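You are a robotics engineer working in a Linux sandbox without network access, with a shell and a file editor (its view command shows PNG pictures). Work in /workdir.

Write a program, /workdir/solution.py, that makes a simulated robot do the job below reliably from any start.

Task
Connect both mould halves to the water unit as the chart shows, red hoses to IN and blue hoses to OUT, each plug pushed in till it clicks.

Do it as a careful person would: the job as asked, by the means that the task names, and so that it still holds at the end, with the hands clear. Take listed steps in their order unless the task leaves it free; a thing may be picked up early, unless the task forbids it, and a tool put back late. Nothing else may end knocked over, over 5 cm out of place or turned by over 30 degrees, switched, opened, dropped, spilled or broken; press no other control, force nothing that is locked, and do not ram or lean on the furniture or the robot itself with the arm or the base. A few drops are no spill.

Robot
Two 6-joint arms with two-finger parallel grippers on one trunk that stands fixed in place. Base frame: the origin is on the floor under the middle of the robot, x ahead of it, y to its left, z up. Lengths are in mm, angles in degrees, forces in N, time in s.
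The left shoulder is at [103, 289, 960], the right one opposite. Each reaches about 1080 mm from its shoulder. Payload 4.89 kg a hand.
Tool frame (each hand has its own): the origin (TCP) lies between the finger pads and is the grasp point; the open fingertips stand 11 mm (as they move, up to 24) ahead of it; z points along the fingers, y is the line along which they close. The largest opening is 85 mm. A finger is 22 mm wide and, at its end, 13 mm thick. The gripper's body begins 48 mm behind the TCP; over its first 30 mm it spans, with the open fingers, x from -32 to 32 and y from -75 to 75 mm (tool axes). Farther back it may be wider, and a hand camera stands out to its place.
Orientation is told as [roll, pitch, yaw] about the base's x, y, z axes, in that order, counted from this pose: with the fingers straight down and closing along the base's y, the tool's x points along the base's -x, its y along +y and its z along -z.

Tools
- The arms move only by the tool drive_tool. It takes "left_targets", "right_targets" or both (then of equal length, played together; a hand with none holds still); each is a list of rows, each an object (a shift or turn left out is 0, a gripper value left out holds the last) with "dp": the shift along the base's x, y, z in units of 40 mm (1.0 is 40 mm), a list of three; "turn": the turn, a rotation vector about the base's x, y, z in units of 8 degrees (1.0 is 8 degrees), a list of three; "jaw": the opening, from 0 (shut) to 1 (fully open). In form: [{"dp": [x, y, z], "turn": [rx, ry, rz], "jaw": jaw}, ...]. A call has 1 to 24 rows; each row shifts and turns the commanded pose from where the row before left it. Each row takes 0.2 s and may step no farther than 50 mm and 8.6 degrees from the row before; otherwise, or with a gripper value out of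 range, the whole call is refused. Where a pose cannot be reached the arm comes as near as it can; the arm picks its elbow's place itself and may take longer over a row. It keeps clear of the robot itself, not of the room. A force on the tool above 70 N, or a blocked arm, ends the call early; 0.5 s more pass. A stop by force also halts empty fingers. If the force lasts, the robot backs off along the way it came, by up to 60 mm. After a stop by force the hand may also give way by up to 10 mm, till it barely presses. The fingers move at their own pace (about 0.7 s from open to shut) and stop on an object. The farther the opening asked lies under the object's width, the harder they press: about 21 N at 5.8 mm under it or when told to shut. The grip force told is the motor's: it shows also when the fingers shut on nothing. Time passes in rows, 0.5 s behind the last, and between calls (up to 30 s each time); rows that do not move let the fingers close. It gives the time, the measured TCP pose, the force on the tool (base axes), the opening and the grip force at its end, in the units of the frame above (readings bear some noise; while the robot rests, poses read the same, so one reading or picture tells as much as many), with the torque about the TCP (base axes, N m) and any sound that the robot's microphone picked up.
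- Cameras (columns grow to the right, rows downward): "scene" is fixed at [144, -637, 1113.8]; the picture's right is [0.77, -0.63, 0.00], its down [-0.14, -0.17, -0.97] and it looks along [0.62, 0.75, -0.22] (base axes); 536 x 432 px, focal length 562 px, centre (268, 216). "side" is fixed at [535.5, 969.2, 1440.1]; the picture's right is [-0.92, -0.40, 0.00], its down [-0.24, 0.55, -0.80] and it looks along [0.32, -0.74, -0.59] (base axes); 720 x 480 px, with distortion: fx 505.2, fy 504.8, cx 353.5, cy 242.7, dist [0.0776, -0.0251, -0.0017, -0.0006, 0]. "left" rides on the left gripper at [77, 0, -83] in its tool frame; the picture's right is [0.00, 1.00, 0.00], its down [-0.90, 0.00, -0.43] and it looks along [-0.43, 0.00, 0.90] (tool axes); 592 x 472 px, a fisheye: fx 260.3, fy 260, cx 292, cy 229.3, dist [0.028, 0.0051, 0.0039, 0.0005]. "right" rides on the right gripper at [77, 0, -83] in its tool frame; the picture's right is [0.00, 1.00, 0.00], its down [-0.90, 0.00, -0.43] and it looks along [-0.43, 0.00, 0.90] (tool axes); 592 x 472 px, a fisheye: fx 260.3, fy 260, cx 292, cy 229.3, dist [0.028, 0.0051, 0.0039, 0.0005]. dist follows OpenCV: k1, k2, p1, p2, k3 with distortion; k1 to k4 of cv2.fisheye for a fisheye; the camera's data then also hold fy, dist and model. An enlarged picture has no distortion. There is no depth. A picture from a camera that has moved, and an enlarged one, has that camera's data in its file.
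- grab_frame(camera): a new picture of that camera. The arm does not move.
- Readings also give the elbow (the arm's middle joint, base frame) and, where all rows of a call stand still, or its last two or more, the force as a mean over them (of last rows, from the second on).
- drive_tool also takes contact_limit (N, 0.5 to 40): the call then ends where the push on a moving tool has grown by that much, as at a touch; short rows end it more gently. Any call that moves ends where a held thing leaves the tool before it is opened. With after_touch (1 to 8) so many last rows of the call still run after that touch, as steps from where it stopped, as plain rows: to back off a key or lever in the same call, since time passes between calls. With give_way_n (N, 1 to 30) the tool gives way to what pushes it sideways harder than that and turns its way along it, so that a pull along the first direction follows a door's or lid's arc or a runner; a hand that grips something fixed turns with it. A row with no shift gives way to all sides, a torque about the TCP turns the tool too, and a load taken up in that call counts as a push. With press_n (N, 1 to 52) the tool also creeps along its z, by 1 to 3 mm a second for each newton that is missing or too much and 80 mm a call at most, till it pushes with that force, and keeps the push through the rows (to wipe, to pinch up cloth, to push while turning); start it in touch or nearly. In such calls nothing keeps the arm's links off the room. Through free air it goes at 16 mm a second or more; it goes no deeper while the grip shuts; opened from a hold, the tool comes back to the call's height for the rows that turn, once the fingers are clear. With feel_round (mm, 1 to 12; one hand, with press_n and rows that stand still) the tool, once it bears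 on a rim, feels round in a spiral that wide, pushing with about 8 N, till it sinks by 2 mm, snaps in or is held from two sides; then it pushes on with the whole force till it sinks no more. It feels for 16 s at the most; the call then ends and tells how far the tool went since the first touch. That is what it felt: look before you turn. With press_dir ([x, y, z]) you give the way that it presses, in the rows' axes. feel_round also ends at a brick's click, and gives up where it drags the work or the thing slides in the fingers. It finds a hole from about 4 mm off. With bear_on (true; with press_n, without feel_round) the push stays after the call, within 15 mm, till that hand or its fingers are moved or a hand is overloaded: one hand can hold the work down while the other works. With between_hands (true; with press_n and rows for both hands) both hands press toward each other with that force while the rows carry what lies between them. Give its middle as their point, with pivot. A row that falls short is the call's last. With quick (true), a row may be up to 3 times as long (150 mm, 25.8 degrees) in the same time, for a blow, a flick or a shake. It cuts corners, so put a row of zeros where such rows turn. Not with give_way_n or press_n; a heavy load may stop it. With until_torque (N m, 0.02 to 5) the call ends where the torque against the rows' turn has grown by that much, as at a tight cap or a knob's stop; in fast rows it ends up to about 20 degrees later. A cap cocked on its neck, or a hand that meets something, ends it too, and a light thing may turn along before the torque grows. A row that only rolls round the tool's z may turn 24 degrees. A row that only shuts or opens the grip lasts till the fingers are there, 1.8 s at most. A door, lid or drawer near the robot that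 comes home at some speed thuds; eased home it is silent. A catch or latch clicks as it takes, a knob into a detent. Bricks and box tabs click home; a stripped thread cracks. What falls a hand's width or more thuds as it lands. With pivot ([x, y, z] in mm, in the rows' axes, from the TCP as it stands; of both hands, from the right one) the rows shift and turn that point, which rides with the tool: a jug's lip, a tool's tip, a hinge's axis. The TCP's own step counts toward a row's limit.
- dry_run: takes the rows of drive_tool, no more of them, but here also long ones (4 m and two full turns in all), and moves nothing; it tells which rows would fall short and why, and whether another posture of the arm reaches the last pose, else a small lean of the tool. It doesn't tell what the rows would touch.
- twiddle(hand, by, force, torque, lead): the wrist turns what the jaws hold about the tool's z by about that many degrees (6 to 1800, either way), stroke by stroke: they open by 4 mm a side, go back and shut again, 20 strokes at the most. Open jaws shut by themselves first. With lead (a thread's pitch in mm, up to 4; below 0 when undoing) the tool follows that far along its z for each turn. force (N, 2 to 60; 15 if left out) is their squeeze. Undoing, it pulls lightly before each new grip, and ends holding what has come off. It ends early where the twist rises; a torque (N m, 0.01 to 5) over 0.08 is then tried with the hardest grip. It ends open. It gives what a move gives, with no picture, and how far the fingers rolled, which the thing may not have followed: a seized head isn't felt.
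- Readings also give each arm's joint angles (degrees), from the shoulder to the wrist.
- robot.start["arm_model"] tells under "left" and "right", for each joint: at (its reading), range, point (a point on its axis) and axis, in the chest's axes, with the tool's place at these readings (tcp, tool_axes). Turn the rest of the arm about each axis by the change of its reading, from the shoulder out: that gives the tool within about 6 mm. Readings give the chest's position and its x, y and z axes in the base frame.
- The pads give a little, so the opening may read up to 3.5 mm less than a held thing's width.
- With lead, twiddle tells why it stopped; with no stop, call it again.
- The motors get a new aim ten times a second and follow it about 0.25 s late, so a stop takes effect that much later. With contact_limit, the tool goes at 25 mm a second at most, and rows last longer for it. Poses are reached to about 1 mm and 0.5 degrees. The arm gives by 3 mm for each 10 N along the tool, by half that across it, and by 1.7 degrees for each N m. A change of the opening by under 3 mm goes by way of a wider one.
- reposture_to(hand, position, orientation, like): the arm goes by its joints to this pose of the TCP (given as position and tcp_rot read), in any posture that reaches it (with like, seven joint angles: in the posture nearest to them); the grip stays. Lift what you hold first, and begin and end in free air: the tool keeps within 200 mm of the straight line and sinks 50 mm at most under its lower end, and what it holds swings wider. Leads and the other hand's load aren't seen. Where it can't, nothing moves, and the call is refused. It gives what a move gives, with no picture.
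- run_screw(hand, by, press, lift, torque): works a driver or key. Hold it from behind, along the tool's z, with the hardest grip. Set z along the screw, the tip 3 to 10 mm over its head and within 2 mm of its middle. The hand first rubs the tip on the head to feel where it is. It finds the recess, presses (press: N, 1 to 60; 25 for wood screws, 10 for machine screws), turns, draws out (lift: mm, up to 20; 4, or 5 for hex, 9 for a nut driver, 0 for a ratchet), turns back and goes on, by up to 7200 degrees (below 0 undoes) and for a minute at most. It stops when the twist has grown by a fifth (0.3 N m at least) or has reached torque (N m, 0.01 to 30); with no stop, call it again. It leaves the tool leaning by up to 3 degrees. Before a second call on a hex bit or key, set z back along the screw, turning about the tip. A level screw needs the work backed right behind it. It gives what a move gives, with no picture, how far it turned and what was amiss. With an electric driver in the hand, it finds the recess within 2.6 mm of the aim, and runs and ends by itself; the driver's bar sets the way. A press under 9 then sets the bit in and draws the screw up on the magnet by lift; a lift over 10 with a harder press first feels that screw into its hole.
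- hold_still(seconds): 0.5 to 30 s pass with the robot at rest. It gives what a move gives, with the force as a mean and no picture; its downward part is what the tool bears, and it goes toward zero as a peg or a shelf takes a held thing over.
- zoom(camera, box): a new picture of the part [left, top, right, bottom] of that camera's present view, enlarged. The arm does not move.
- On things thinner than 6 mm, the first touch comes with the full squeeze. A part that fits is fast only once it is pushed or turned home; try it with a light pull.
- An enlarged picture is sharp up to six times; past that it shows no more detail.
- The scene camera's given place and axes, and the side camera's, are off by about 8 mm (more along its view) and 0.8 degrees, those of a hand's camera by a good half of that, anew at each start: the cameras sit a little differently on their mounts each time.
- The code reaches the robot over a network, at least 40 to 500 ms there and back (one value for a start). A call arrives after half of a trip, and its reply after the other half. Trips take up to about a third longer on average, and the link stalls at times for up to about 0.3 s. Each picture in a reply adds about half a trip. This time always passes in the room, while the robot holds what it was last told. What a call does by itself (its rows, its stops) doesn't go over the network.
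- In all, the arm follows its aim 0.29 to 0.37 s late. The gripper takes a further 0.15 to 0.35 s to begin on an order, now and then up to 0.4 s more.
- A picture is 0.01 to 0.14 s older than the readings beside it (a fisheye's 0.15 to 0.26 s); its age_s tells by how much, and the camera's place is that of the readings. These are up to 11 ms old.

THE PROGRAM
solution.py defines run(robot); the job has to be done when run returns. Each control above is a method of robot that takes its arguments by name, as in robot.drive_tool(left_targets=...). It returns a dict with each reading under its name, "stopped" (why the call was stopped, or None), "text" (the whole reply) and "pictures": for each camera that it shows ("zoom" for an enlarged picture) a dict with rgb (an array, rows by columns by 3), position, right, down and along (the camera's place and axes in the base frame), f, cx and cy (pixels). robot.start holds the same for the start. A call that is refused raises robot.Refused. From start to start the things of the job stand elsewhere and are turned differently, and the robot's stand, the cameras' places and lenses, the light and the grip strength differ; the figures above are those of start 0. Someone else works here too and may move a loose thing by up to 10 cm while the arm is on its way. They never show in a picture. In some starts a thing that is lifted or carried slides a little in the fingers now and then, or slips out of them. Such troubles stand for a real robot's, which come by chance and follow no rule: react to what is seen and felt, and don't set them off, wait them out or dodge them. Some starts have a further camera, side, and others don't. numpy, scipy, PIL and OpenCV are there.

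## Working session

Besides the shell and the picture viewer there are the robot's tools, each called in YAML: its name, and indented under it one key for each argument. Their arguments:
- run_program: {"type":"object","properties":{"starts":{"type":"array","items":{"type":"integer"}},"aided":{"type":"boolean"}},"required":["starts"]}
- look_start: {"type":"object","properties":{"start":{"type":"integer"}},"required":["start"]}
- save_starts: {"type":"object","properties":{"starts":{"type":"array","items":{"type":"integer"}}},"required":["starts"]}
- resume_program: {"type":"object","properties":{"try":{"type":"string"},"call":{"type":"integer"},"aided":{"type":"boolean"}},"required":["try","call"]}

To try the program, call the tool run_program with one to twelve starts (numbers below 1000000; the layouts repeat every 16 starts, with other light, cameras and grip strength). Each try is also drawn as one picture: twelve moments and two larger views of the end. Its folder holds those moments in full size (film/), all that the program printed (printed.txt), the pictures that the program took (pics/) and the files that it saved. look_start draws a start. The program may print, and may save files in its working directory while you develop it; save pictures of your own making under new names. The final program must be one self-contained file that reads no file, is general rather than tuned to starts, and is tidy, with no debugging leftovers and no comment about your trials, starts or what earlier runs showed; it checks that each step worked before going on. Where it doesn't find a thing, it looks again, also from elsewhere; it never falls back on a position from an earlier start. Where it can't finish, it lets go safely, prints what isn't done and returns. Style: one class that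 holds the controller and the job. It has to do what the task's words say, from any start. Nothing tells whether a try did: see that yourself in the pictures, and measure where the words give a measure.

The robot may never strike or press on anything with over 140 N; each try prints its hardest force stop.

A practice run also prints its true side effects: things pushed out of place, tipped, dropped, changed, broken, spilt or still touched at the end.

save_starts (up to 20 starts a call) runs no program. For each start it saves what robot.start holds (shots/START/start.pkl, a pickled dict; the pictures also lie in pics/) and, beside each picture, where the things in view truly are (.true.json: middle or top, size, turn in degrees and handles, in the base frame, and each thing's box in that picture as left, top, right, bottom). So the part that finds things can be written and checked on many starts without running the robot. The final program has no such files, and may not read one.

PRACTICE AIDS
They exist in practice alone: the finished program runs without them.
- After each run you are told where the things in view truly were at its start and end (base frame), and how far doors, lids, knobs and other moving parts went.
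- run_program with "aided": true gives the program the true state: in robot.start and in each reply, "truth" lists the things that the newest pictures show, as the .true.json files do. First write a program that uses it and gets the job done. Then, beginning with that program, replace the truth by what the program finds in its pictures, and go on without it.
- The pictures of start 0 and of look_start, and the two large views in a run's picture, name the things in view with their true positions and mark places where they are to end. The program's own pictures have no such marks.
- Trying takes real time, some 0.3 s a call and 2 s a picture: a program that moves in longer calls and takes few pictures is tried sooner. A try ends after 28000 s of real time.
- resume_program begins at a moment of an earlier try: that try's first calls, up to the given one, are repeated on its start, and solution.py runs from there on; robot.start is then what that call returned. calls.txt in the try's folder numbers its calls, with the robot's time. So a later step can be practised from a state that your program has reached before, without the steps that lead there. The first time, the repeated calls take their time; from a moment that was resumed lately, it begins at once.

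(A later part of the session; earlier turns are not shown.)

run_program:
  starts: [1,3,4,5,6,7,8,9,11,12,13,15]
  aided: true

```text
start 1: the program ran to its end; ended at 1479 s after 653 calls; force stops 0; side effects: none; picture: runs/016_start1/film.png
truly, at the start (base frame, mm): red hose middle [622.0, 305.0, 745.0]; red hose plug middle [682.0, 108.0, 749.0], turned -141.0 degrees; red hose plug middle [675.0, 504.0, 749.0], turned -37.0 degrees; blue hose middle [759.0, 380.0, 745.0]; blue hose plug middle [808.0, 208.0, 749.0], turned -143.0 degrees; blue hose plug middle [811.0, 550.0, 749.0], turned -39.0 degrees; red hose middle [719.0, -155.0, 745.0]; red hose plug middle [744.0, 49.0, 749.0], turned -29.0 degrees; red hose plug middle [806.0, -342.0, 749.0], turned -133.0 degrees; blue hose middle [750.0, -51.0, 748.0]; blue hose plug middle [798.0, 122.0, 749.0], turned -37.0 degrees; blue hose plug middle [800.0, -220.0, 749.0], turned -142.0 degrees
truly, at the end (base frame, mm): red hose middle [624.0, 281.0, 744.0]; red hose plug middle [772.0, 164.0, 749.0], turned -96.0 degrees; red hose plug middle [619.0, 474.0, 749.0], turned -27.0 degrees; blue hose middle [730.0, 279.0, 767.0]; blue hose plug middle [850.0, 236.0, 772.0], turned -93.0 degrees; blue hose plug middle [812.0, 328.0, 772.0], turned -96.0 degrees; red hose middle [661.0, -109.0, 745.0]; red hose plug middle [763.0, 62.0, 749.0], turned -54.0 degrees; red hose plug middle [701.0, -299.0, 749.0], turned -136.0 degrees; blue hose middle [746.0, 32.0, 768.0]; blue hose plug middle [792.0, 99.0, 751.0], turned -66.0 degrees; blue hose plug middle [879.0, -32.0, 772.0], turned -98.0 degrees; water unit middle [939.0, 147.0, 805.0], turned -96.0 degrees; mould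 half middle [969.0, -99.0, 780.0], turned -97.0 degrees; mould half middle [913.0, 375.0, 780.0], turned -95.0 degrees
Trying again, as the plug does not sit well in the fingers
Trying again, as the hose is no longer where it was seen
shift; Trying again, as the hose is no longer where it was seen
Trying again, as the hose is no longer where it was seen
shift; Trying again, as the hose is no longer where it was seen
Trying again, as the hose is no longer where it was seen
shift; Trying again, as there is no room for the fingers
shift; Trying again, as there is no room for the fingers
shift; Trying again, as the hand met something or lost the plug
shift; Trying again, as the hose is no longer where it was seen
shift; Trying again, as the hose is no longer where it was seen
shift; Trying again, as the socket is not where it was seen
Trying again, as the sockets were not found
Trying again, as the socket is not where it was seen
Trying again, as the sockets were not found
shift; shift; Trying again, as there is no room for the fingers
Trying again, as the socket is not where it was seen
Trying again, as the sockets were not found
Trying again, as the socket is not where it was seen
Trying again, as the sockets were not found
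Trying again, as the socket is not where it was seen
Trying again, as the sockets were not found
Trying again, as the socket is not where it was seen
Trying again, as the sockets were not found
Trying again, as the socket is not where it was seen
Trying again, as the sockets were not found
Trying again, as the socket is not where it was seen
Trying again, as the sockets were not found
shift; Trying again, as there is no room for the fingers
shift; Trying again, as there is no room for the fingers
shift; Trying again, as the hose is no longer where it was seen
shift; Trying again, as the hose is no longer where it was seen
Trying again, as there is no room for the fingers
Not connected: IN A, RETURN A, SUPPLY A, SUPPLY B, RETURN B, IN B
t=1479 pics=257 tries=32

start 3: the program ran to its end; ended at 525 s after 195 calls; force stops 0; side effects: none; picture: runs/016_start3/film.png
truly, at the start (base frame, mm): red hose middle [702.0, 408.0, 745.0]; red hose plug middle [745.0, 206.0, 749.0], turned -146.0 degrees; red hose plug middle [773.0, 601.0, 749.0], turned -42.0 degrees; blue hose middle [791.0, 429.0, 745.0]; blue hose plug middle [820.0, 253.0, 749.0], turned -149.0 degrees; blue hose plug middle [861.0, 592.0, 749.0], turned -45.0 degrees; red hose middle [658.0, -111.0, 745.0]; red hose plug middle [683.0, 94.0, 749.0], turned -29.0 degrees; red hose plug middle [745.0, -297.0, 749.0], turned -133.0 degrees; blue hose middle [762.0, -131.0, 745.0]; blue hose plug middle [801.0, 43.0, 749.0], turned -34.0 degrees; blue hose plug middle [824.0, -298.0, 749.0], turned -138.0 degrees
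truly, at the end (base frame, mm): red hose middle [750.0, 281.0, 760.0]; red hose plug middle [851.0, 167.0, 772.0], turned -90.0 degrees; red hose plug middle [860.0, 393.0, 771.0], turned -89.0 degrees; blue hose middle [755.0, 278.0, 766.0]; blue hose plug middle [851.0, 220.0, 772.0], turned -88.0 degrees; blue hose plug middle [861.0, 334.0, 772.0], turned -90.0 degrees; red hose middle [763.0, 28.0, 758.0]; red hose plug middle [851.0, 113.0, 772.0], turned -90.0 degrees; red hose plug middle [892.0, -75.0, 772.0], turned -117.0 degrees; blue hose middle [790.0, 17.0, 760.0]; blue hose plug middle [851.0, 59.0, 772.0], turned -92.0 degrees; blue hose plug middle [920.0, -22.0, 772.0], turned -115.0 degrees; mould half middle [957.0, 390.0, 780.0], turned -89.0 degrees; mould half middle [980.0, -116.0, 780.0], turned -118.0 degrees; water unit middle [948.0, 140.0, 805.0], turned -90.0 degrees; hose chart middle [1175.0, 430.0, 873.0], turned -92.0 degrees
Trying again, as there is no room for the fingers
shift; Trying again, as there is no room for the fingers
Trying again, as there is no room for the fingers
shift; All eight plugs are clicked in.
t=524 pics=55 tries=12

start 4: the program ran to its end; ended at 450 s after 175 calls; force stops 0; side effects: none; picture: runs/016_start4/film.png
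truly, at the start (base frame, mm): red hose middle [642.0, 356.0, 745.0]; red hose plug middle [653.0, 150.0, 749.0], turned -155.0 degrees; red hose plug middle [743.0, 536.0, 749.0], turned -51.0 degrees; blue hose middle [805.0, 387.0, 745.0]; blue hose plug middle [829.0, 209.0, 749.0], turned -150.0 degrees; blue hose plug middle [875.0, 547.0, 749.0], turned -46.0 degrees; red hose middle [667.0, -93.0, 745.0]; red hose plug middle [737.0, 100.0, 749.0], turned -42.0 degrees; red hose plug middle [709.0, -295.0, 749.0], turned -146.0 degrees; blue hose middle [795.0, -100.0, 745.0]; blue hose plug middle [825.0, 75.0, 749.0], turned -31.0 degrees; blue hose plug middle [865.0, -264.0, 749.0], turned -135.0 degrees
truly, at the end (base frame, mm): red hose middle [731.0, 252.0, 760.0]; red hose plug middle [872.0, 165.0, 772.0], turned -90.0 degrees; red hose plug middle [800.0, 370.0, 771.0], turned -85.0 degrees; blue hose middle [740.0, 251.0, 767.0]; blue hose plug middle [872.0, 218.0, 772.0], turned -88.0 degrees; blue hose plug middle [806.0, 310.0, 772.0], turned -86.0 degrees; red hose middle [762.0, 8.0, 758.0]; red hose plug middle [872.0, 111.0, 772.0], turned -90.0 degrees; red hose plug middle [866.0, -100.0, 772.0], turned -91.0 degrees; blue hose middle [767.0, 11.0, 767.0]; blue hose plug middle [872.0, 58.0, 772.0], turned -92.0 degrees; blue hose plug middle [867.0, -41.0, 772.0], turned -90.0 degrees; mould half middle [897.0, 375.0, 780.0], turned -84.0 degrees; mould half middle [963.0, -97.0, 780.0], turned -91.0 degrees; water unit middle [969.0, 138.0, 805.0], turned -90.0 degrees; hose chart middle [1136.0, 509.0, 873.0], turned -90.0 degrees
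shift; All eight plugs are clicked in.
t=450 pics=48 tries=9

start 5: the program ran to its end; ended at 554 s after 223 calls; force stops 0; side effects: none; picture: runs/016_start5/film.png
truly, at the start (base frame, mm): red hose middle [651.0, 293.0, 745.0]; red hose plug middle [693.0, 92.0, 749.0], turned -146.0 degrees; red hose plug middle [721.0, 487.0, 749.0], turned -42.0 degrees; blue hose middle [767.0, 342.0, 745.0]; blue hose plug middle [814.0, 170.0, 749.0], turned -143.0 degrees; blue hose plug middle [820.0, 511.0, 749.0], turned -39.0 degrees; red hose middle [727.0, -145.0, 745.0]; red hose plug middle [783.0, 53.0, 749.0], turned -38.0 degrees; red hose plug middle [783.0, -343.0, 749.0], turned -142.0 degrees; blue hose middle [768.0, -145.0, 745.0]; blue hose plug middle [818.0, 26.0, 749.0], turned -38.0 degrees; blue hose plug middle [818.0, -316.0, 749.0], turned -142.0 degrees; mould half middle [927.0, 323.0, 780.0], turned -88.0 degrees
truly, at the end (base frame, mm): red hose middle [733.0, 216.0, 758.0]; red hose plug middle [851.0, 117.0, 772.0], turned -90.0 degrees; red hose plug middle [830.0, 325.0, 771.0], turned -88.0 degrees; blue hose middle [739.0, 211.0, 767.0]; blue hose plug middle [851.0, 170.0, 772.0], turned -88.0 degrees; blue hose plug middle [832.0, 266.0, 772.0], turned -90.0 degrees; red hose middle [716.0, -32.0, 762.0]; red hose plug middle [850.0, 63.0, 772.0], turned -90.0 degrees; red hose plug middle [795.0, -141.0, 772.0], turned -91.0 degrees; blue hose middle [725.0, -18.0, 763.0]; blue hose plug middle [851.0, 9.0, 772.0], turned -91.0 degrees; blue hose plug middle [796.0, -81.0, 772.0], turned -91.0 degrees; mould half middle [892.0, -138.0, 780.0], turned -91.0 degrees; mould half middle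 [927.0, 323.0, 780.0], turned -88.0 degrees; water unit middle [948.0, 90.0, 805.0], turned -90.0 degrees; hose chart middle [1175.0, 344.0, 873.0], turned -89.0 degrees
shift; shift; shift; shift; All eight plugs are clicked in.
t=554 pics=57 tries=12

start 6: the program ran to its end; ended at 467 s after 176 calls; force stops 0; side effects: none; picture: runs/016_start6/film.png
truly, at the start (base frame, mm): red hose middle [661.0, 362.0, 745.0]; red hose plug middle [708.0, 162.0, 749.0], turned -145.0 degrees; red hose plug middle [728.0, 557.0, 749.0], turned -41.0 degrees; blue hose middle [765.0, 407.0, 745.0]; blue hose plug middle [827.0, 240.0, 749.0], turned -138.0 degrees; blue hose plug middle [802.0, 581.0, 749.0], turned -34.0 degrees; red hose middle [714.0, -57.0, 745.0]; red hose plug middle [777.0, 139.0, 749.0], turned -40.0 degrees; red hose plug middle [765.0, -256.0, 749.0], turned -144.0 degrees; blue hose middle [779.0, -96.0, 745.0]; blue hose plug middle [815.0, 78.0, 749.0], turned -33.0 degrees; blue hose plug middle [844.0, -262.0, 749.0], turned -137.0 degrees
truly, at the end (base frame, mm): red hose middle [747.0, 320.0, 759.0]; red hose plug middle [860.0, 218.0, 772.0], turned -89.0 degrees; red hose plug middle [847.0, 436.0, 771.0], turned -85.0 degrees; blue hose middle [755.0, 317.0, 764.0]; blue hose plug middle [860.0, 272.0, 772.0], turned -87.0 degrees; blue hose plug middle [852.0, 377.0, 772.0], turned -86.0 degrees; red hose middle [749.0, 63.0, 756.0]; red hose plug middle [861.0, 164.0, 772.0], turned -89.0 degrees; red hose plug middle [852.0, -48.0, 771.0], turned -96.0 degrees; blue hose middle [757.0, 73.0, 767.0]; blue hose plug middle [861.0, 111.0, 772.0], turned -91.0 degrees; blue hose plug middle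 [857.0, 11.0, 772.0], turned -94.0 degrees; mould half middle [944.0, 440.0, 780.0], turned -85.0 degrees; mould half middle [949.0, -53.0, 780.0], turned -96.0 degrees; water unit middle [958.0, 192.0, 805.0], turned -89.0 degrees; hose chart middle [1162.0, 511.0, 873.0], turned -91.0 degrees
shift; Trying again, as a finger came down on something
shift; All eight plugs are clicked in.
t=466 pics=47 tries=10

start 7: the program ran to its end; ended at 521 s after 191 calls; force stops 0; side effects: none; picture: runs/016_start7/film.png
truly, at the start (base frame, mm): red hose middle [653.0, 304.0, 745.0]; red hose plug middle [712.0, 107.0, 749.0], turned -141.0 degrees; red hose plug middle [708.0, 502.0, 749.0], turned -37.0 degrees; blue hose middle [804.0, 392.0, 745.0]; blue hose plug middle [815.0, 214.0, 749.0], turned -155.0 degrees; blue hose plug middle [890.0, 548.0, 749.0], turned -51.0 degrees; red hose middle [643.0, -7.0, 747.0]; red hose plug middle [692.0, 192.0, 750.0], turned -37.0 degrees; red hose plug middle [710.0, -203.0, 749.0], turned -140.0 degrees; blue hose middle [767.0, -114.0, 745.0]; blue hose plug middle [817.0, 57.0, 749.0], turned -38.0 degrees; blue hose plug middle [818.0, -285.0, 749.0], turned -142.0 degrees; mould half middle [927.0, 377.0, 780.0], turned -83.0 degrees
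truly, at the end (base frame, mm): red hose middle [732.0, 260.0, 758.0]; red hose plug middle [851.0, 167.0, 772.0], turned -89.0 degrees; red hose plug middle [829.0, 371.0, 771.0], turned -83.0 degrees; blue hose middle [742.0, 257.0, 766.0]; blue hose plug middle [851.0, 220.0, 772.0], turned -88.0 degrees; blue hose plug middle [836.0, 312.0, 772.0], turned -85.0 degrees; red hose middle [759.0, 1.0, 759.0]; red hose plug middle [851.0, 113.0, 772.0], turned -90.0 degrees; red hose plug middle [878.0, -105.0, 772.0], turned -92.0 degrees; blue hose middle [764.0, 2.0, 764.0]; blue hose plug middle [851.0, 60.0, 772.0], turned -92.0 degrees; blue hose plug middle [879.0, -46.0, 772.0], turned -90.0 degrees; mould half middle [927.0, 377.0, 780.0], turned -83.0 degrees; mould half middle [975.0, -102.0, 780.0], turned -91.0 degrees; water unit middle [948.0, 140.0, 805.0], turned -90.0 degrees; hose chart middle [1170.0, 398.0, 873.0], turned -88.0 degrees
shift; shift; Trying again, as the hose is no longer where it was seen
shift; All eight plugs are clicked in.
t=520 pics=50 tries=11

start 8: the program ran to its end; ended at 616 s after 271 calls; force stops 0; side effects: none; picture: runs/016_start8/film.png
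truly, at the start (base frame, mm): red hose middle [727.0, 375.0, 745.0]; red hose plug middle [783.0, 177.0, 749.0], turned -142.0 degrees; red hose plug middle [783.0, 573.0, 749.0], turned -38.0 degrees; blue hose middle [768.0, 375.0, 745.0]; blue hose plug middle [818.0, 204.0, 749.0], turned -142.0 degrees; blue hose plug middle [818.0, 546.0, 749.0], turned -38.0 degrees; red hose middle [644.0, 19.0, 745.0]; red hose plug middle [691.0, 219.0, 749.0], turned -35.0 degrees; red hose plug middle [711.0, -176.0, 749.0], turned -139.0 degrees; blue hose middle [754.0, -130.0, 745.0]; blue hose plug middle [816.0, 36.0, 749.0], turned -42.0 degrees; blue hose plug middle [791.0, -304.0, 749.0], turned -146.0 degrees
truly, at the end (base frame, mm): red hose middle [732.0, 260.0, 760.0]; red hose plug middle [851.0, 167.0, 772.0], turned -90.0 degrees; red hose plug middle [830.0, 372.0, 772.0], turned -81.0 degrees; blue hose middle [743.0, 257.0, 767.0]; blue hose plug middle [851.0, 220.0, 772.0], turned -88.0 degrees; blue hose plug middle [840.0, 314.0, 772.0], turned -83.0 degrees; red hose middle [757.0, 10.0, 759.0]; red hose plug middle [851.0, 113.0, 771.0], turned -91.0 degrees; red hose plug middle [878.0, -96.0, 772.0], turned -98.0 degrees; blue hose middle [768.0, 9.0, 765.0]; blue hose plug middle [851.0, 60.0, 772.0], turned -92.0 degrees; blue hose plug middle [887.0, -37.0, 772.0], turned -97.0 degrees; mould half middle [927.0, 383.0, 780.0], turned -81.0 degrees; mould half middle [975.0, -106.0, 780.0], turned -99.0 degrees; water unit middle [948.0, 140.0, 805.0], turned -90.0 degrees; hose chart middle [1159.0, 426.0, 873.0], turned -90.0 degrees
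Trying again, as there is no room for the fingers
shift; Trying again, as there is no room for the fingers
Trying again, as there is no room for the fingers
Trying again, as there is no room for the fingers
shift; Trying again, as there is no room for the fingers
Trying again, as there is no room for the fingers
shift; shift; All eight plugs are clicked in.
t=616 pics=94 tries=16

start 9: the program ran to its end; ended at 482 s after 169 calls; force stops 0; side effects: none; picture: runs/016_start9/film.png
truly, at the start (base frame, mm): red hose middle [664.0, 376.0, 745.0]; red hose plug middle [744.0, 186.0, 749.0], turned -135.0 degrees; red hose plug middle [697.0, 579.0, 749.0], turned -31.0 degrees; blue hose middle [764.0, 366.0, 745.0]; blue hose plug middle [810.0, 194.0, 749.0], turned -143.0 degrees; blue hose plug middle [818.0, 536.0, 749.0], turned -39.0 degrees; red hose middle [671.0, -98.0, 745.0]; red hose plug middle [720.0, 102.0, 749.0], turned -36.0 degrees; red hose plug middle [735.0, -294.0, 749.0], turned -140.0 degrees; blue hose middle [772.0, -123.0, 745.0]; blue hose plug middle [807.0, 51.0, 749.0], turned -33.0 degrees; blue hose plug middle [837.0, -289.0, 749.0], turned -137.0 degrees
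truly, at the end (base frame, mm): red hose middle [742.0, 276.0, 761.0]; red hose plug middle [851.0, 167.0, 772.0], turned -90.0 degrees; red hose plug middle [844.0, 386.0, 772.0], turned -92.0 degrees; blue hose middle [745.0, 272.0, 765.0]; blue hose plug middle [851.0, 220.0, 772.0], turned -88.0 degrees; blue hose plug middle [842.0, 326.0, 772.0], turned -93.0 degrees; red hose middle [752.0, 6.0, 759.0]; red hose plug middle [851.0, 113.0, 772.0], turned -90.0 degrees; red hose plug middle [865.0, -109.0, 772.0], turned -100.0 degrees; blue hose middle [763.0, 6.0, 764.0]; blue hose plug middle [851.0, 59.0, 772.0], turned -92.0 degrees; blue hose plug middle [877.0, -50.0, 772.0], turned -99.0 degrees; mould half middle [941.0, 377.0, 780.0], turned -92.0 degrees; mould half middle [962.0, -122.0, 780.0], turned -101.0 degrees; water unit middle [948.0, 140.0, 805.0], turned -90.0 degrees
shift; All eight plugs are clicked in.
t=481 pics=45 tries=9

start 11: the program ran to its end; ended at 479 s after 179 calls; force stops 0; side effects: none; picture: runs/016_start11/film.png
truly, at the start (base frame, mm): red hose middle [682.0, 396.0, 745.0]; red hose plug middle [729.0, 196.0, 749.0], turned -145.0 degrees; red hose plug middle [749.0, 591.0, 749.0], turned -41.0 degrees; blue hose middle [813.0, 424.0, 745.0]; blue hose plug middle [822.0, 247.0, 749.0], turned -155.0 degrees; blue hose plug middle [901.0, 579.0, 749.0], turned -51.0 degrees; red hose middle [662.0, -86.0, 745.0]; red hose plug middle [723.0, 111.0, 749.0], turned -39.0 degrees; red hose plug middle [715.0, -285.0, 749.0], turned -143.0 degrees; blue hose middle [791.0, -119.0, 745.0]; blue hose plug middle [798.0, 59.0, 749.0], turned -24.0 degrees; blue hose plug middle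 [881.0, -272.0, 749.0], turned -128.0 degrees
truly, at the end (base frame, mm): red hose middle [745.0, 274.0, 758.0]; red hose plug middle [851.0, 167.0, 772.0], turned -90.0 degrees; red hose plug middle [853.0, 382.0, 771.0], turned -89.0 degrees; blue hose middle [751.0, 271.0, 766.0]; blue hose plug middle [851.0, 220.0, 772.0], turned -88.0 degrees; blue hose plug middle [855.0, 323.0, 772.0], turned -90.0 degrees; red hose middle [745.0, 11.0, 759.0]; red hose plug middle [851.0, 113.0, 772.0], turned -90.0 degrees; red hose plug middle [855.0, -94.0, 772.0], turned -93.0 degrees; blue hose middle [753.0, 13.0, 764.0]; blue hose plug middle [851.0, 60.0, 772.0], turned -92.0 degrees; blue hose plug middle [859.0, -35.0, 772.0], turned -92.0 degrees; mould half middle [950.0, 380.0, 780.0], turned -88.0 degrees; mould half middle [953.0, -95.0, 780.0], turned -93.0 degrees; water unit middle [948.0, 140.0, 805.0], turned -90.0 degrees; hose chart middle [1165.0, 451.0, 873.0], turned -89.0 degrees
shift; All eight plugs are clicked in.
t=478 pics=49 tries=9

start 12: the program ran to its end; ended at 459 s after 184 calls; force stops 0; side effects: none; picture: runs/016_start12/film.png
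truly, at the start (base frame, mm): red hose middle [625.0, 286.0, 745.0]; red hose plug middle [683.0, 88.0, 749.0], turned -142.0 degrees; red hose plug middle [682.0, 484.0, 749.0], turned -38.0 degrees; blue hose middle [764.0, 378.0, 745.0]; blue hose plug middle [810.0, 205.0, 749.0], turned -143.0 degrees; blue hose plug middle [819.0, 547.0, 749.0], turned -40.0 degrees; red hose middle [695.0, -107.0, 745.0]; red hose plug middle [799.0, 71.0, 749.0], turned -52.0 degrees; red hose plug middle [701.0, -313.0, 749.0], turned -156.0 degrees; blue hose middle [769.0, -160.0, 745.0]; blue hose plug middle [810.0, 13.0, 749.0], turned -35.0 degrees; blue hose plug middle [827.0, -329.0, 749.0], turned -139.0 degrees
truly, at the end (base frame, mm): red hose middle [747.0, 216.0, 759.0]; red hose plug middle [858.0, 116.0, 772.0], turned -92.0 degrees; red hose plug middle [853.0, 325.0, 772.0], turned -84.0 degrees; blue hose middle [757.0, 214.0, 764.0]; blue hose plug middle [859.0, 169.0, 772.0], turned -90.0 degrees; blue hose plug middle [858.0, 266.0, 772.0], turned -87.0 degrees; red hose middle [755.0, -41.0, 759.0]; red hose plug middle [857.0, 62.0, 772.0], turned -92.0 degrees; red hose plug middle [867.0, -152.0, 771.0], turned -98.0 degrees; blue hose middle [764.0, -41.0, 765.0]; blue hose plug middle [856.0, 8.0, 772.0], turned -93.0 degrees; blue hose plug middle [875.0, -93.0, 772.0], turned -96.0 degrees; mould half middle [950.0, 329.0, 780.0], turned -85.0 degrees; mould half middle [964.0, -161.0, 780.0], turned -98.0 degrees; water unit middle [955.0, 87.0, 805.0], turned -91.0 degrees; hose chart middle [1169.0, 408.0, 873.0], turned -94.0 degrees
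Trying again, as the hand met something or lost the plug
Trying again, as there is no room for the hand at the socket
All eight plugs are clicked in.
t=459 pics=50 tries=10

start 13: the program ran to its end; ended at 590 s after 227 calls; force stops 0; side effects: return b plug on the floor; outlet b plug on the floor; picture: runs/016_start13/film.png
truly, at the start (base frame, mm): red hose middle [616.0, 337.0, 745.0]; red hose plug middle [647.0, 134.0, 749.0], turned -149.0 degrees; red hose plug middle [698.0, 526.0, 749.0], turned -46.0 degrees; blue hose middle [760.0, 388.0, 745.0]; blue hose plug middle [801.0, 214.0, 749.0], turned -145.0 degrees; blue hose plug middle [819.0, 556.0, 749.0], turned -41.0 degrees; red hose middle [845.0, -207.0, 745.0]; red hose plug middle [839.0, -2.0, 749.0], turned -21.0 degrees; red hose plug middle [957.0, -381.0, 749.0], turned -125.0 degrees; blue hose middle [717.0, -62.0, 745.0]; blue hose plug middle [714.0, 116.0, 749.0], turned -21.0 degrees; blue hose plug middle [816.0, -210.0, 749.0], turned -125.0 degrees
truly, at the end (base frame, mm): red hose middle [741.0, 259.0, 759.0]; red hose plug middle [864.0, 167.0, 772.0], turned -91.0 degrees; red hose plug middle [835.0, 372.0, 772.0], turned -81.0 degrees; blue hose middle [753.0, 255.0, 765.0]; blue hose plug middle [865.0, 220.0, 772.0], turned -88.0 degrees; blue hose plug middle [844.0, 314.0, 772.0], turned -83.0 degrees; red hose middle [775.0, 13.0, 759.0]; red hose plug middle [864.0, 113.0, 772.0], turned -91.0 degrees; red hose plug middle [898.0, -92.0, 772.0], turned -97.0 degrees; blue hose middle [499.0, -17.0, 5.0]; blue hose plug middle [336.0, -74.0, 9.0], turned 85.0 degrees; blue hose plug middle [585.0, 133.0, 9.0], turned -3.0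 degrees; mould half middle [932.0, 383.0, 780.0], turned -81.0 degrees; water unit middle [961.0, 139.0, 805.0], turned -91.0 degrees; mould half middle [995.0, -100.0, 780.0], turned -98.0 degrees
shift; shift; shift; shift; shift; shift; Not connected: RETURN B, OUT B
t=589 pics=65 tries=12

start 15: the program ran to its end; ended at 516 s after 199 calls; force stops 0; side effects: none; picture: runs/016_start15/film.png
truly, at the start (base frame, mm): red hose middle [621.0, 201.0, 746.0]; red hose plug middle [643.0, -5.0, 750.0], turned -153.0 degrees; red hose plug middle [708.0, 389.0, 749.0], turned -47.0 degrees; blue hose middle [763.0, 327.0, 745.0]; blue hose plug middle [806.0, 154.0, 749.0], turned -144.0 degrees; blue hose plug middle [820.0, 495.0, 749.0], turned -40.0 degrees; red hose middle [635.0, -41.0, 745.0]; red hose plug middle [711.0, 151.0, 749.0], turned -44.0 degrees; red hose plug middle [671.0, -243.0, 749.0], turned -148.0 degrees; blue hose middle [765.0, -96.0, 745.0]; blue hose plug middle [817.0, 75.0, 749.0], turned -38.0 degrees; blue hose plug middle [814.0, -267.0, 749.0], turned -142.0 degrees
truly, at the end (base frame, mm): red hose middle [730.0, 216.0, 768.0]; red hose plug middle [853.0, 121.0, 772.0], turned -88.0 degrees; red hose plug middle [822.0, 333.0, 772.0], turned -86.0 degrees; blue hose middle [746.0, 195.0, 765.0]; blue hose plug middle [850.0, 175.0, 771.0], turned -86.0 degrees; blue hose plug middle [826.0, 274.0, 772.0], turned -87.0 degrees; red hose middle [750.0, -46.0, 759.0]; red hose plug middle [855.0, 67.0, 771.0], turned -88.0 degrees; red hose plug middle [857.0, -154.0, 771.0], turned -88.0 degrees; blue hose middle [754.0, -42.0, 765.0]; blue hose plug middle [857.0, 14.0, 772.0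], turned -89.0 degrees; blue hose plug middle [855.0, -94.0, 772.0], turned -86.0 degrees; mould half middle [919.0, 335.0, 780.0], turned -86.0 degrees; mould half middle [954.0, -145.0, 780.0], turned -88.0 degrees; water unit middle [951.0, 98.0, 805.0], turned -88.0 degrees; hose chart middle [1169.0, 440.0, 873.0], turned -87.0 degrees
Trying again, as the hand met something or lost the plug
shift; All eight plugs are clicked in.
t=515 pics=57 tries=10
```

```bash
cd /workdir; sed -n 1,330p dev/main.py
```

```text
"""Connects both mould halves to the water unit with four quick-coupling hoses.

Poses are 4 x 4 matrices in the base frame (mm, degrees). The x axis of a plug's
or a socket's frame points the way the plug goes in.
"""

from types import SimpleNamespace as Record

import cv2
import numpy as np
from scipy.ndimage import gaussian_filter1d
from scipy.optimize import least_squares
from scipy.spatial import cKDTree
from scipy.spatial.transform import Rotation


def frame(position=(0, 0, 0), yaw=0, pitch=0, roll=0):
    pose = np.eye(4)
    pose[:3, :3] = Rotation.from_euler('ZYX', [yaw, pitch, roll], degrees=True).as_matrix()
    pose[:3, 3] = position
    return pose


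def place(pose, points):
    return np.asarray(points) @ pose[:3, :3].T + pose[:3, 3]


def local(pose, points):
    return (np.asarray(points) - pose[:3, 3]) @ pose[:3, :3]


def bearing(vectors):
    return np.degrees(np.arctan2(vectors[..., 1], vectors[..., 0]))


def yaw_of(pose):
    return bearing(pose[:3, 0])


def heading(yaw):
    yaw = np.radians(yaw)
    return np.stack([np.cos(yaw), np.sin(yaw), np.zeros_like(yaw)], -1)


def unit(vectors):
    return vectors / np.maximum(np.linalg.norm(vectors, axis=-1, keepdims=True), 1e-9)


def ramp(value, low, high):
    return np.clip((value - low) / (high - low), 0, 1)


def grid(*axes):
    return np.stack(np.meshgrid(*axes, indexing='ij'), -1).reshape(-1, len(axes)).astype(float)


def block(*ranges):
    """Points that fill a block."""
    return grid(*(np.linspace(low, high, int((high - low) / 8) + 2) for low, high in ranges))


def hand_shape(opening):
    """Points of the gripper in the tool frame."""
    half = np.vstack([FINGER + (0, opening / 2, 0), HALF_BODY])
    return np.vstack([half, half * (1, -1, 1)])


UP = np.array([0., 0., 1.])
FINGERS_DOWN = np.diag([-1., 1., -1., 1.])
HANDS = {'left': 1, 'right': -1}

# The robot: hand camera and gripper in the tool frame.
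CAMERA = np.array([76.6, 0., -83.5])
CAMERA_AXES = np.array([[0., 1., 0.], [-0.9028, 0., -0.4302], [-0.4302, 0., 0.9028]])
FINGER = np.vstack([block((-11, 11), (0, 6.5), (-14, 23.5)), block((-11, 11), (6.5, 13), (-14, 17.5)),
                    block((-13.5, 13.5), (6, 35), (-33, -15))])
HALF_BODY = np.vstack([block((-13.5, 13.5), (58, 76), (-96, -35)), block((-32, 32), (0, 42), (-150, -48)),
                       block((-54, -30), (0, 14), (-123, -80)), block((63, 98), (0, 14), (-117, -81))])
WRIST = np.array([0., 0., -242.])
SHOULDER = np.array([60., 420.])
REACH = 895
STIFFNESS = 3

# The equipment, with its sockets from left to right as the chart joins them.
BOXES = {'mould A': Record(size=(170, 200, 68), sockets=[('A', 'IN', 5), ('A', 'OUT', -55)]),
         'water unit': Record(size=(170, 220, 130), sockets=[('A', 'RETURN', 81), ('A', 'SUPPLY', 27),
                                                            ('B', 'SUPPLY', -27), ('B', 'RETURN', -81)]),
         'mould B': Record(size=(170, 200, 68), sockets=[('B', 'OUT', 55), ('B', 'IN', -5)])}
COLOUR = {'RETURN': 'blue', 'SUPPLY': 'red', 'OUT': 'blue', 'IN': 'red'}
SOCKET_HEIGHT = 32
PLUG_RADIUS = 9
TIP = 28
SEATED = 12
STEP = 8
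PLUG_LINE = grid(STEP * np.arange(-3, 4), (0,), (0,))

# Ways to hold: the leans (turn, pitch, roll) that the hand may take, and the opening that it shuts to.
TURNS = (0, 9, -9, 18, -18, 27, -27, 35, -35)
TO_CONNECT = Record(radius=PLUG_RADIUS, middle=-6, leans=grid(TURNS, (-25,), (0,)), shut=0)
BY_THE_PLUG = Record(radius=PLUG_RADIUS, middle=-6, leans=grid(TURNS, (-25, 0), (0, 12, -12)), shut=0)
BY_THE_HOSE = Record(radius=3.6, middle=0, leans=grid(TURNS[:3], (0,), (0,)), shut=5)
GRIP = frame((-14, 0, 17.6), pitch=-25) @ FINGERS_DOWN
RELEASE = 28
STANDOFF = 22
CARRY_HEIGHT = 62
SAFE_HEIGHT = 185

TINT = {'red': np.array([1., -1., 0.]), 'blue': np.array([-1., 0., 1.]),
        'brass': np.array([0., 1., -1.]), 'dark': np.full(3, -1 / 3)}


class Setback(Exception):
    """A step did not work out."""


class HoseFitter:
    def __init__(self, robot):
        self.robot = robot
        self.now = robot.start
        self.camera = dict.fromkeys(HANDS, CAMERA)
        self.sockets = [Record(name=f'{port} {side}', side=side, port=port, colour=COLOUR[port], box=name, y=y,
                               filled=False, latched=False, tries=0, balked_at=None)
                        for name, box in BOXES.items() for side, port, y in box.sockets]
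        self.boxes = {}
        self.survey_due = True
        self.table = None
        self.table_edge = None
        self.used_holds = []
        self.clicked = False

    # Pictures

    def make_view(self, hand, picture):
        """A white-balanced picture with its colour masks, its camera and the hand's pose."""
        axes = np.array([picture['right'], picture['down'], picture['along']], float)
        tool = np.eye(4)
        tool[:3, :3] = axes.T @ CAMERA_AXES
        tool[:3, 3] = picture['position'] - tool[:3, :3] @ CAMERA
        rgb = picture['rgb'].astype(np.float32) + 4
        grey = rgb[::4, ::4].reshape(-1, 3)
        grey = grey[grey.min(1) >= min(0.55, np.median(grey.min(1) / grey.max(1))) * grey.max(1)]
        rgb /= np.median(grey[grey[:, 1] >= np.median(grey[:, 1])], 0)
        soft = np.log(cv2.GaussianBlur(rgb, (0, 0), 0.7))
        warm, cold = soft[..., 0] - soft[..., 1], soft[..., 2] - soft[..., 1]
        lit = ramp(soft.max(2), -2.0, -1.6)
        masks = {'red': lit * ramp(warm + 0.3 * cold, 0.25, 0.55), 'blue': lit * ramp(cold - warm, 0.35, 0.6),
                 'brass': lit * ramp(-cold, 0.15, 0.5) * ramp(warm, 0.8, 0.55)}
        return Record(rgb=rgb, masks=masks, axes=axes, tool=tool, eye=place(tool, self.camera[hand]),
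                      focal=np.array([picture['f'], picture.get('fy', picture['f'])]),
                      centre=np.array([picture['cx'], picture['cy']]),
                      fisheye=[*picture['dist'][::-1], 1] if picture.get('model') == 'fisheye' else None,
                      opening=self.now[hand + '_grip_width'])

    def wide_view(self, hand):
        return self.make_view(hand, self.robot.grab_frame(camera=hand)['pictures'][hand])

    def close_view(self, hand, points, margin=8):
        """An enlarged picture of the given points."""
        lens = self.make_view(hand, self.robot.start['pictures'][hand])
        pixels = self.project(lens, place(lens.tool, local(self.pose(hand), points)))
        size = np.array(lens.rgb.shape[1::-1])
        half = np.clip(np.ptp(pixels, axis=0).max() / 2 + margin, size[0] / 12, size[1] / 2 - 1)
        middle = np.clip((pixels.min(0) + pixels.max(0)) / 2, half, size - half)
        box = [int(value) for value in (*(middle - half), *(middle + half))]
        return self.make_view(hand, self.robot.zoom(camera=hand, box=box)['pictures']['zoom'])

    @staticmethod
    def project(view, points):
        seen = (points - view.eye) @ view.axes.T
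        if view.fisheye is None:
            scale = 1 / np.maximum(seen[..., 2], 1e-3)
        else:
            radius = np.maximum(np.hypot(seen[..., 0], seen[..., 1]), 1e-9)
            angle = np.arctan2(radius, seen[..., 2])
            scale = angle * np.polyval(view.fisheye, angle ** 2) / radius
        return view.centre + view.focal * seen[..., :2] * scale[..., None]

    @staticmethod
    def rays(view, pixels):
        flat = (pixels - view.centre) / view.focal
        depth = np.ones(flat.shape[:-1])
        if view.fisheye is not None:
            radius = angle = np.maximum(np.linalg.norm(flat, axis=-1), 1e-9)
            for _ in range(6):
                angle = radius / np.polyval(view.fisheye, angle ** 2)
            depth = radius / np.tan(angle)
        return unit(np.concatenate([flat, depth[..., None]], -1)) @ view.axes

    def on_level(self, view, pixels, height):
        """Where the pixels' rays meet a level plane that high above the table."""
        rays = self.rays(view, pixels)
        return view.eye + rays * (self.table + height - view.eye[2]) / np.minimum(rays[..., 2:], -1e-3)

    @staticmethod
    def sample(image, pixels):
        flat = pixels.reshape(-1, 2).astype(np.float32)
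        padded = np.pad(flat, ((0, -len(flat) % 1024), (0, 0))).reshape(-1, 1024, 2)
        values = cv2.remap(image, padded, None, cv2.INTER_LINEAR)
        return values.reshape(-1, *image.shape[2:])[:len(flat)].reshape(pixels.shape[:-1] + image.shape[2:])

    def shows(self, view, colour, points):
        return self.sample(view.masks[colour], self.project(view, points))

    def in_sight(self, view, points):
        """Which points lie in the picture and not behind a finger."""
        pixels = self.project(view, points)
        free = np.all((pixels > 3) & (pixels < np.array(view.rgb.shape[1::-1]) - 4), 1)
        eye, points = local(view.tool, view.eye), local(view.tool, points)
        for x in (-11, 0, 11):
            cut = eye + (points - eye) * (x - eye[0]) / np.minimum(points[:, :1] - eye[0], -1e-6)
            free &= (points[:, 0] > x - 0.5) | (abs(cut[:, 1]) < view.opening / 2 - 0.4) | (cut[:, 2] > 24)
        return free

    # Fitting outlines

    def fit(self, view, guess, outline, sigma, reaches, starts=((),)):
        """Moves a frame until its outline lies on the picture's edges.

        outline(eye) lists lines as (points, a point inside, the tint that drops on the way out).
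        sigma tells how well x, y, z, yaw and pitch of the guess are known; those left out stay fixed.
        Gives the best pose from the starts and the share of the outline that it explains.
        """
        sigma = np.array(sigma, float)

        def pose(change):
            return guess @ frame(change[:3], *change[3:])

        def refine(change, reach):
            at = pose(change)
            lines = outline(local(at, view.eye))
            points = np.vstack([line for line, _, _ in lines])
            pixels, normals, offsets, weights, scale = self.find_edges(view, at, lines, reach)
            tolerance = max(0.15 * reach * scale, 0.5)

            def misses(change):
                moved = self.project(view, place(pose(change), points)) - pixels
                return weights * (np.sum(moved * normals, 1) - offsets) / tolerance

            def residuals(change):
                miss = misses(change)
                return np.append(0.5 * np.sign(miss) * np.sqrt(np.log1p(miss ** 2)), change / sigma)

            change = least_squares(residuals, change, x_scale=sigma, max_nfev=20).x
            seen = self.in_sight(view, place(at, points))
            found = (abs(misses(change)) * tolerance < weights * max(1, 0.4 * scale)) & (weights > 0.25)
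            return change, found.sum() / max(seen.sum(), 0.4 * len(points))

        best, best_share = guess, -1
        for start in starts:
            change = np.pad(np.array(start, float), (0, len(sigma) - len(start)))
            for reach in reaches:
                change, share = refine(change, reach)
            if share > best_share:
                best, best_share = pose(change), share
            if share > 0.85:
                break
        return best, best_share

    def find_edges(self, view, pose, lines, reach):
        """The strongest edge of the right tint within reach (mm) of each outline point."""
        pixels, normals, tints = [], [], []
        for line, inside, tint in lines:
            seen = self.project(view, place(pose, line))
            normal = unit(np.gradient(seen, axis=0))[:, ::-1] * [1, -1]
            outward = np.sum(normal * (seen - self.project(view, place(pose, inside))))
            pixels.append(seen)
            normals.append(normal * np.sign(outward))
            tints.append(np.tile(tint, (len(line), 1)))
        pixels, normals, tints = np.vstack(pixels), np.vstack(normals), np.vstack(tints)
        points = place(pose, np.vstack([line for line, _, _ in lines]))
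        scale = view.focal[0] / max(np.mean((points - view.eye) @ view.axes[2]), 50)
        steps = np.arange(-reach * scale - 2, reach * scale + 2.1, 0.5)
        colours = self.sample(view.rgb, pixels[:, None] + steps[:, None] * normals[:, None])
        drop = -2 * gaussian_filter1d(np.einsum('nsc,nc->ns', colours, tints), 2.4, order=1, mode='nearest')
        peak = np.clip(drop.argmax(1), 1, len(steps) - 2)
        before, top, after = (drop[np.arange(len(peak)), peak + i] for i in (-1, 0, 1))
        offsets = steps[peak] + 0.5 * np.clip((before - after) / np.minimum(2 * (before + after) - 4 * top, -1e-9), -1, 1)
        weights = ramp(top, 0.006, 0.03) * (top >= np.maximum(before, after)) * self.in_sight(view, points)
        return pixels, normals, offsets, weights, scale

    def calibrate(self, hand):
        """Finds where the camera sits on the hand from the outline of the open fingers."""
        view = self.close_view(hand, place(self.pose(hand), grid((-11, 11), (-48, 48), (-22, 12))))
        edge = np.vstack([np.linspace((-11, -22), (-11, 5), 14), [(-10.6, 8.5), (-9.7, 9.9), (-8.3, 10.8)],
                          np.linspace((-6, 11.2), (6, 11.2), 8), [(8.3, 10.8), (9.2, 10.3)]])
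        lines = [(np.insert(edge, 1, y, axis=1), (0, y, -5), TINT['dark'])
                 for y in (-view.opening / 2, view.opening / 2)]
        view.opening = np.inf
        tool, share = self.fit(view, view.tool, lambda eye: lines, (8, 8, 8), (10, 6, 3, 1.5, 0.8),
                               [(0, 0, z) for z in (0, -6, 6, -12, 12)])
        if share > 0.6:
            self.camera[hand] = local(tool, view.eye)
        return share > 0.6

    def fit_rings(self, view, guess, rings, sigma, reaches, starts=((),), arc=175):
        """Fits socket rings, each given by its colour and its place along the face, so far round from the top."""
        circle = heading(np.linspace(-arc, arc, 36))[:, ::-1]
        lines = [((0, y, 0) + radius * circle, (0, y, 0), tint) for colour, y in rings
                 for radius, tint in ((14, TINT[colour]), (10.5, TINT['brass']), (5.3, -TINT['brass']))]
        return self.fit(view, guess, lambda eye: lines, sigma, reaches, starts)

    def fit_plug(self, view, guess, colour, sigma, starts, nose):
        """Fits a plug that is seen from above and behind; its nose counts if asked for."""
        tint, brass = TINT[colour], TINT['brass']

        def outline(eye):
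            toward = unit(eye * [0, 1, 1])
            aside = np.cross((1, 0, 0), toward)

            def line(x, radius, angles, inside, tint, count=9):
                x = np.linspace(*np.broadcast_to(x, 2), count)[:, None]
                angles = np.radians(np.linspace(*np.broadcast_to(angles, 2), count))[:, None]
                return x * [1, 0, 0] + radius * (np.cos(angles) * toward + np.sin(angles) * aside), (inside, 0, 0), tint

            lines = [line(3, 8.9, (-65, 65), 0, -brass, 15), line(-18, 5.8, (-85, 85), -20, -tint, 15),
                     line(-28, 3.6, (-80, 80), -29, tint), line(11, 8.8, (-40, 40), 8, brass)]
            for side in (-1, 1):
                lines.append(line(-17.2, 8.85, (90 * side, 130 * side), -17, tint))
                if nose:
                    lines += [line((-15, 2), 8.9, 85 * side, -6, tint), line((22, 26), 4.5, 88 * side, 24, brass, 5)]
            return lines + [line(27.2, 4.4, (-55, 55), 24, brass)] * nose

        return self.fit(view, guess, outline, sigma, (5, 3, 1.5, 0.8), starts)

    def fit_hose(self, view, guess, colour):
        """Centres a frame on the hose that runs near it; gives it and how much of the hose's colour it covers."""
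        shifts = grid(np.arange(-9, 9.1, 0.5), np.arange(-20, 21, 4))
        along, across, _ = grid(np.arange(-14, 15, 4), (-2.5, 0, 2.5), (0,)).T[..., None]
        cores = along * heading(shifts[:, 1:]) + (across + shifts[:, :1, None]) * (0, 1, 0)
        shares = self.shows(view, colour, place(guess, cores)).mean(1)
```

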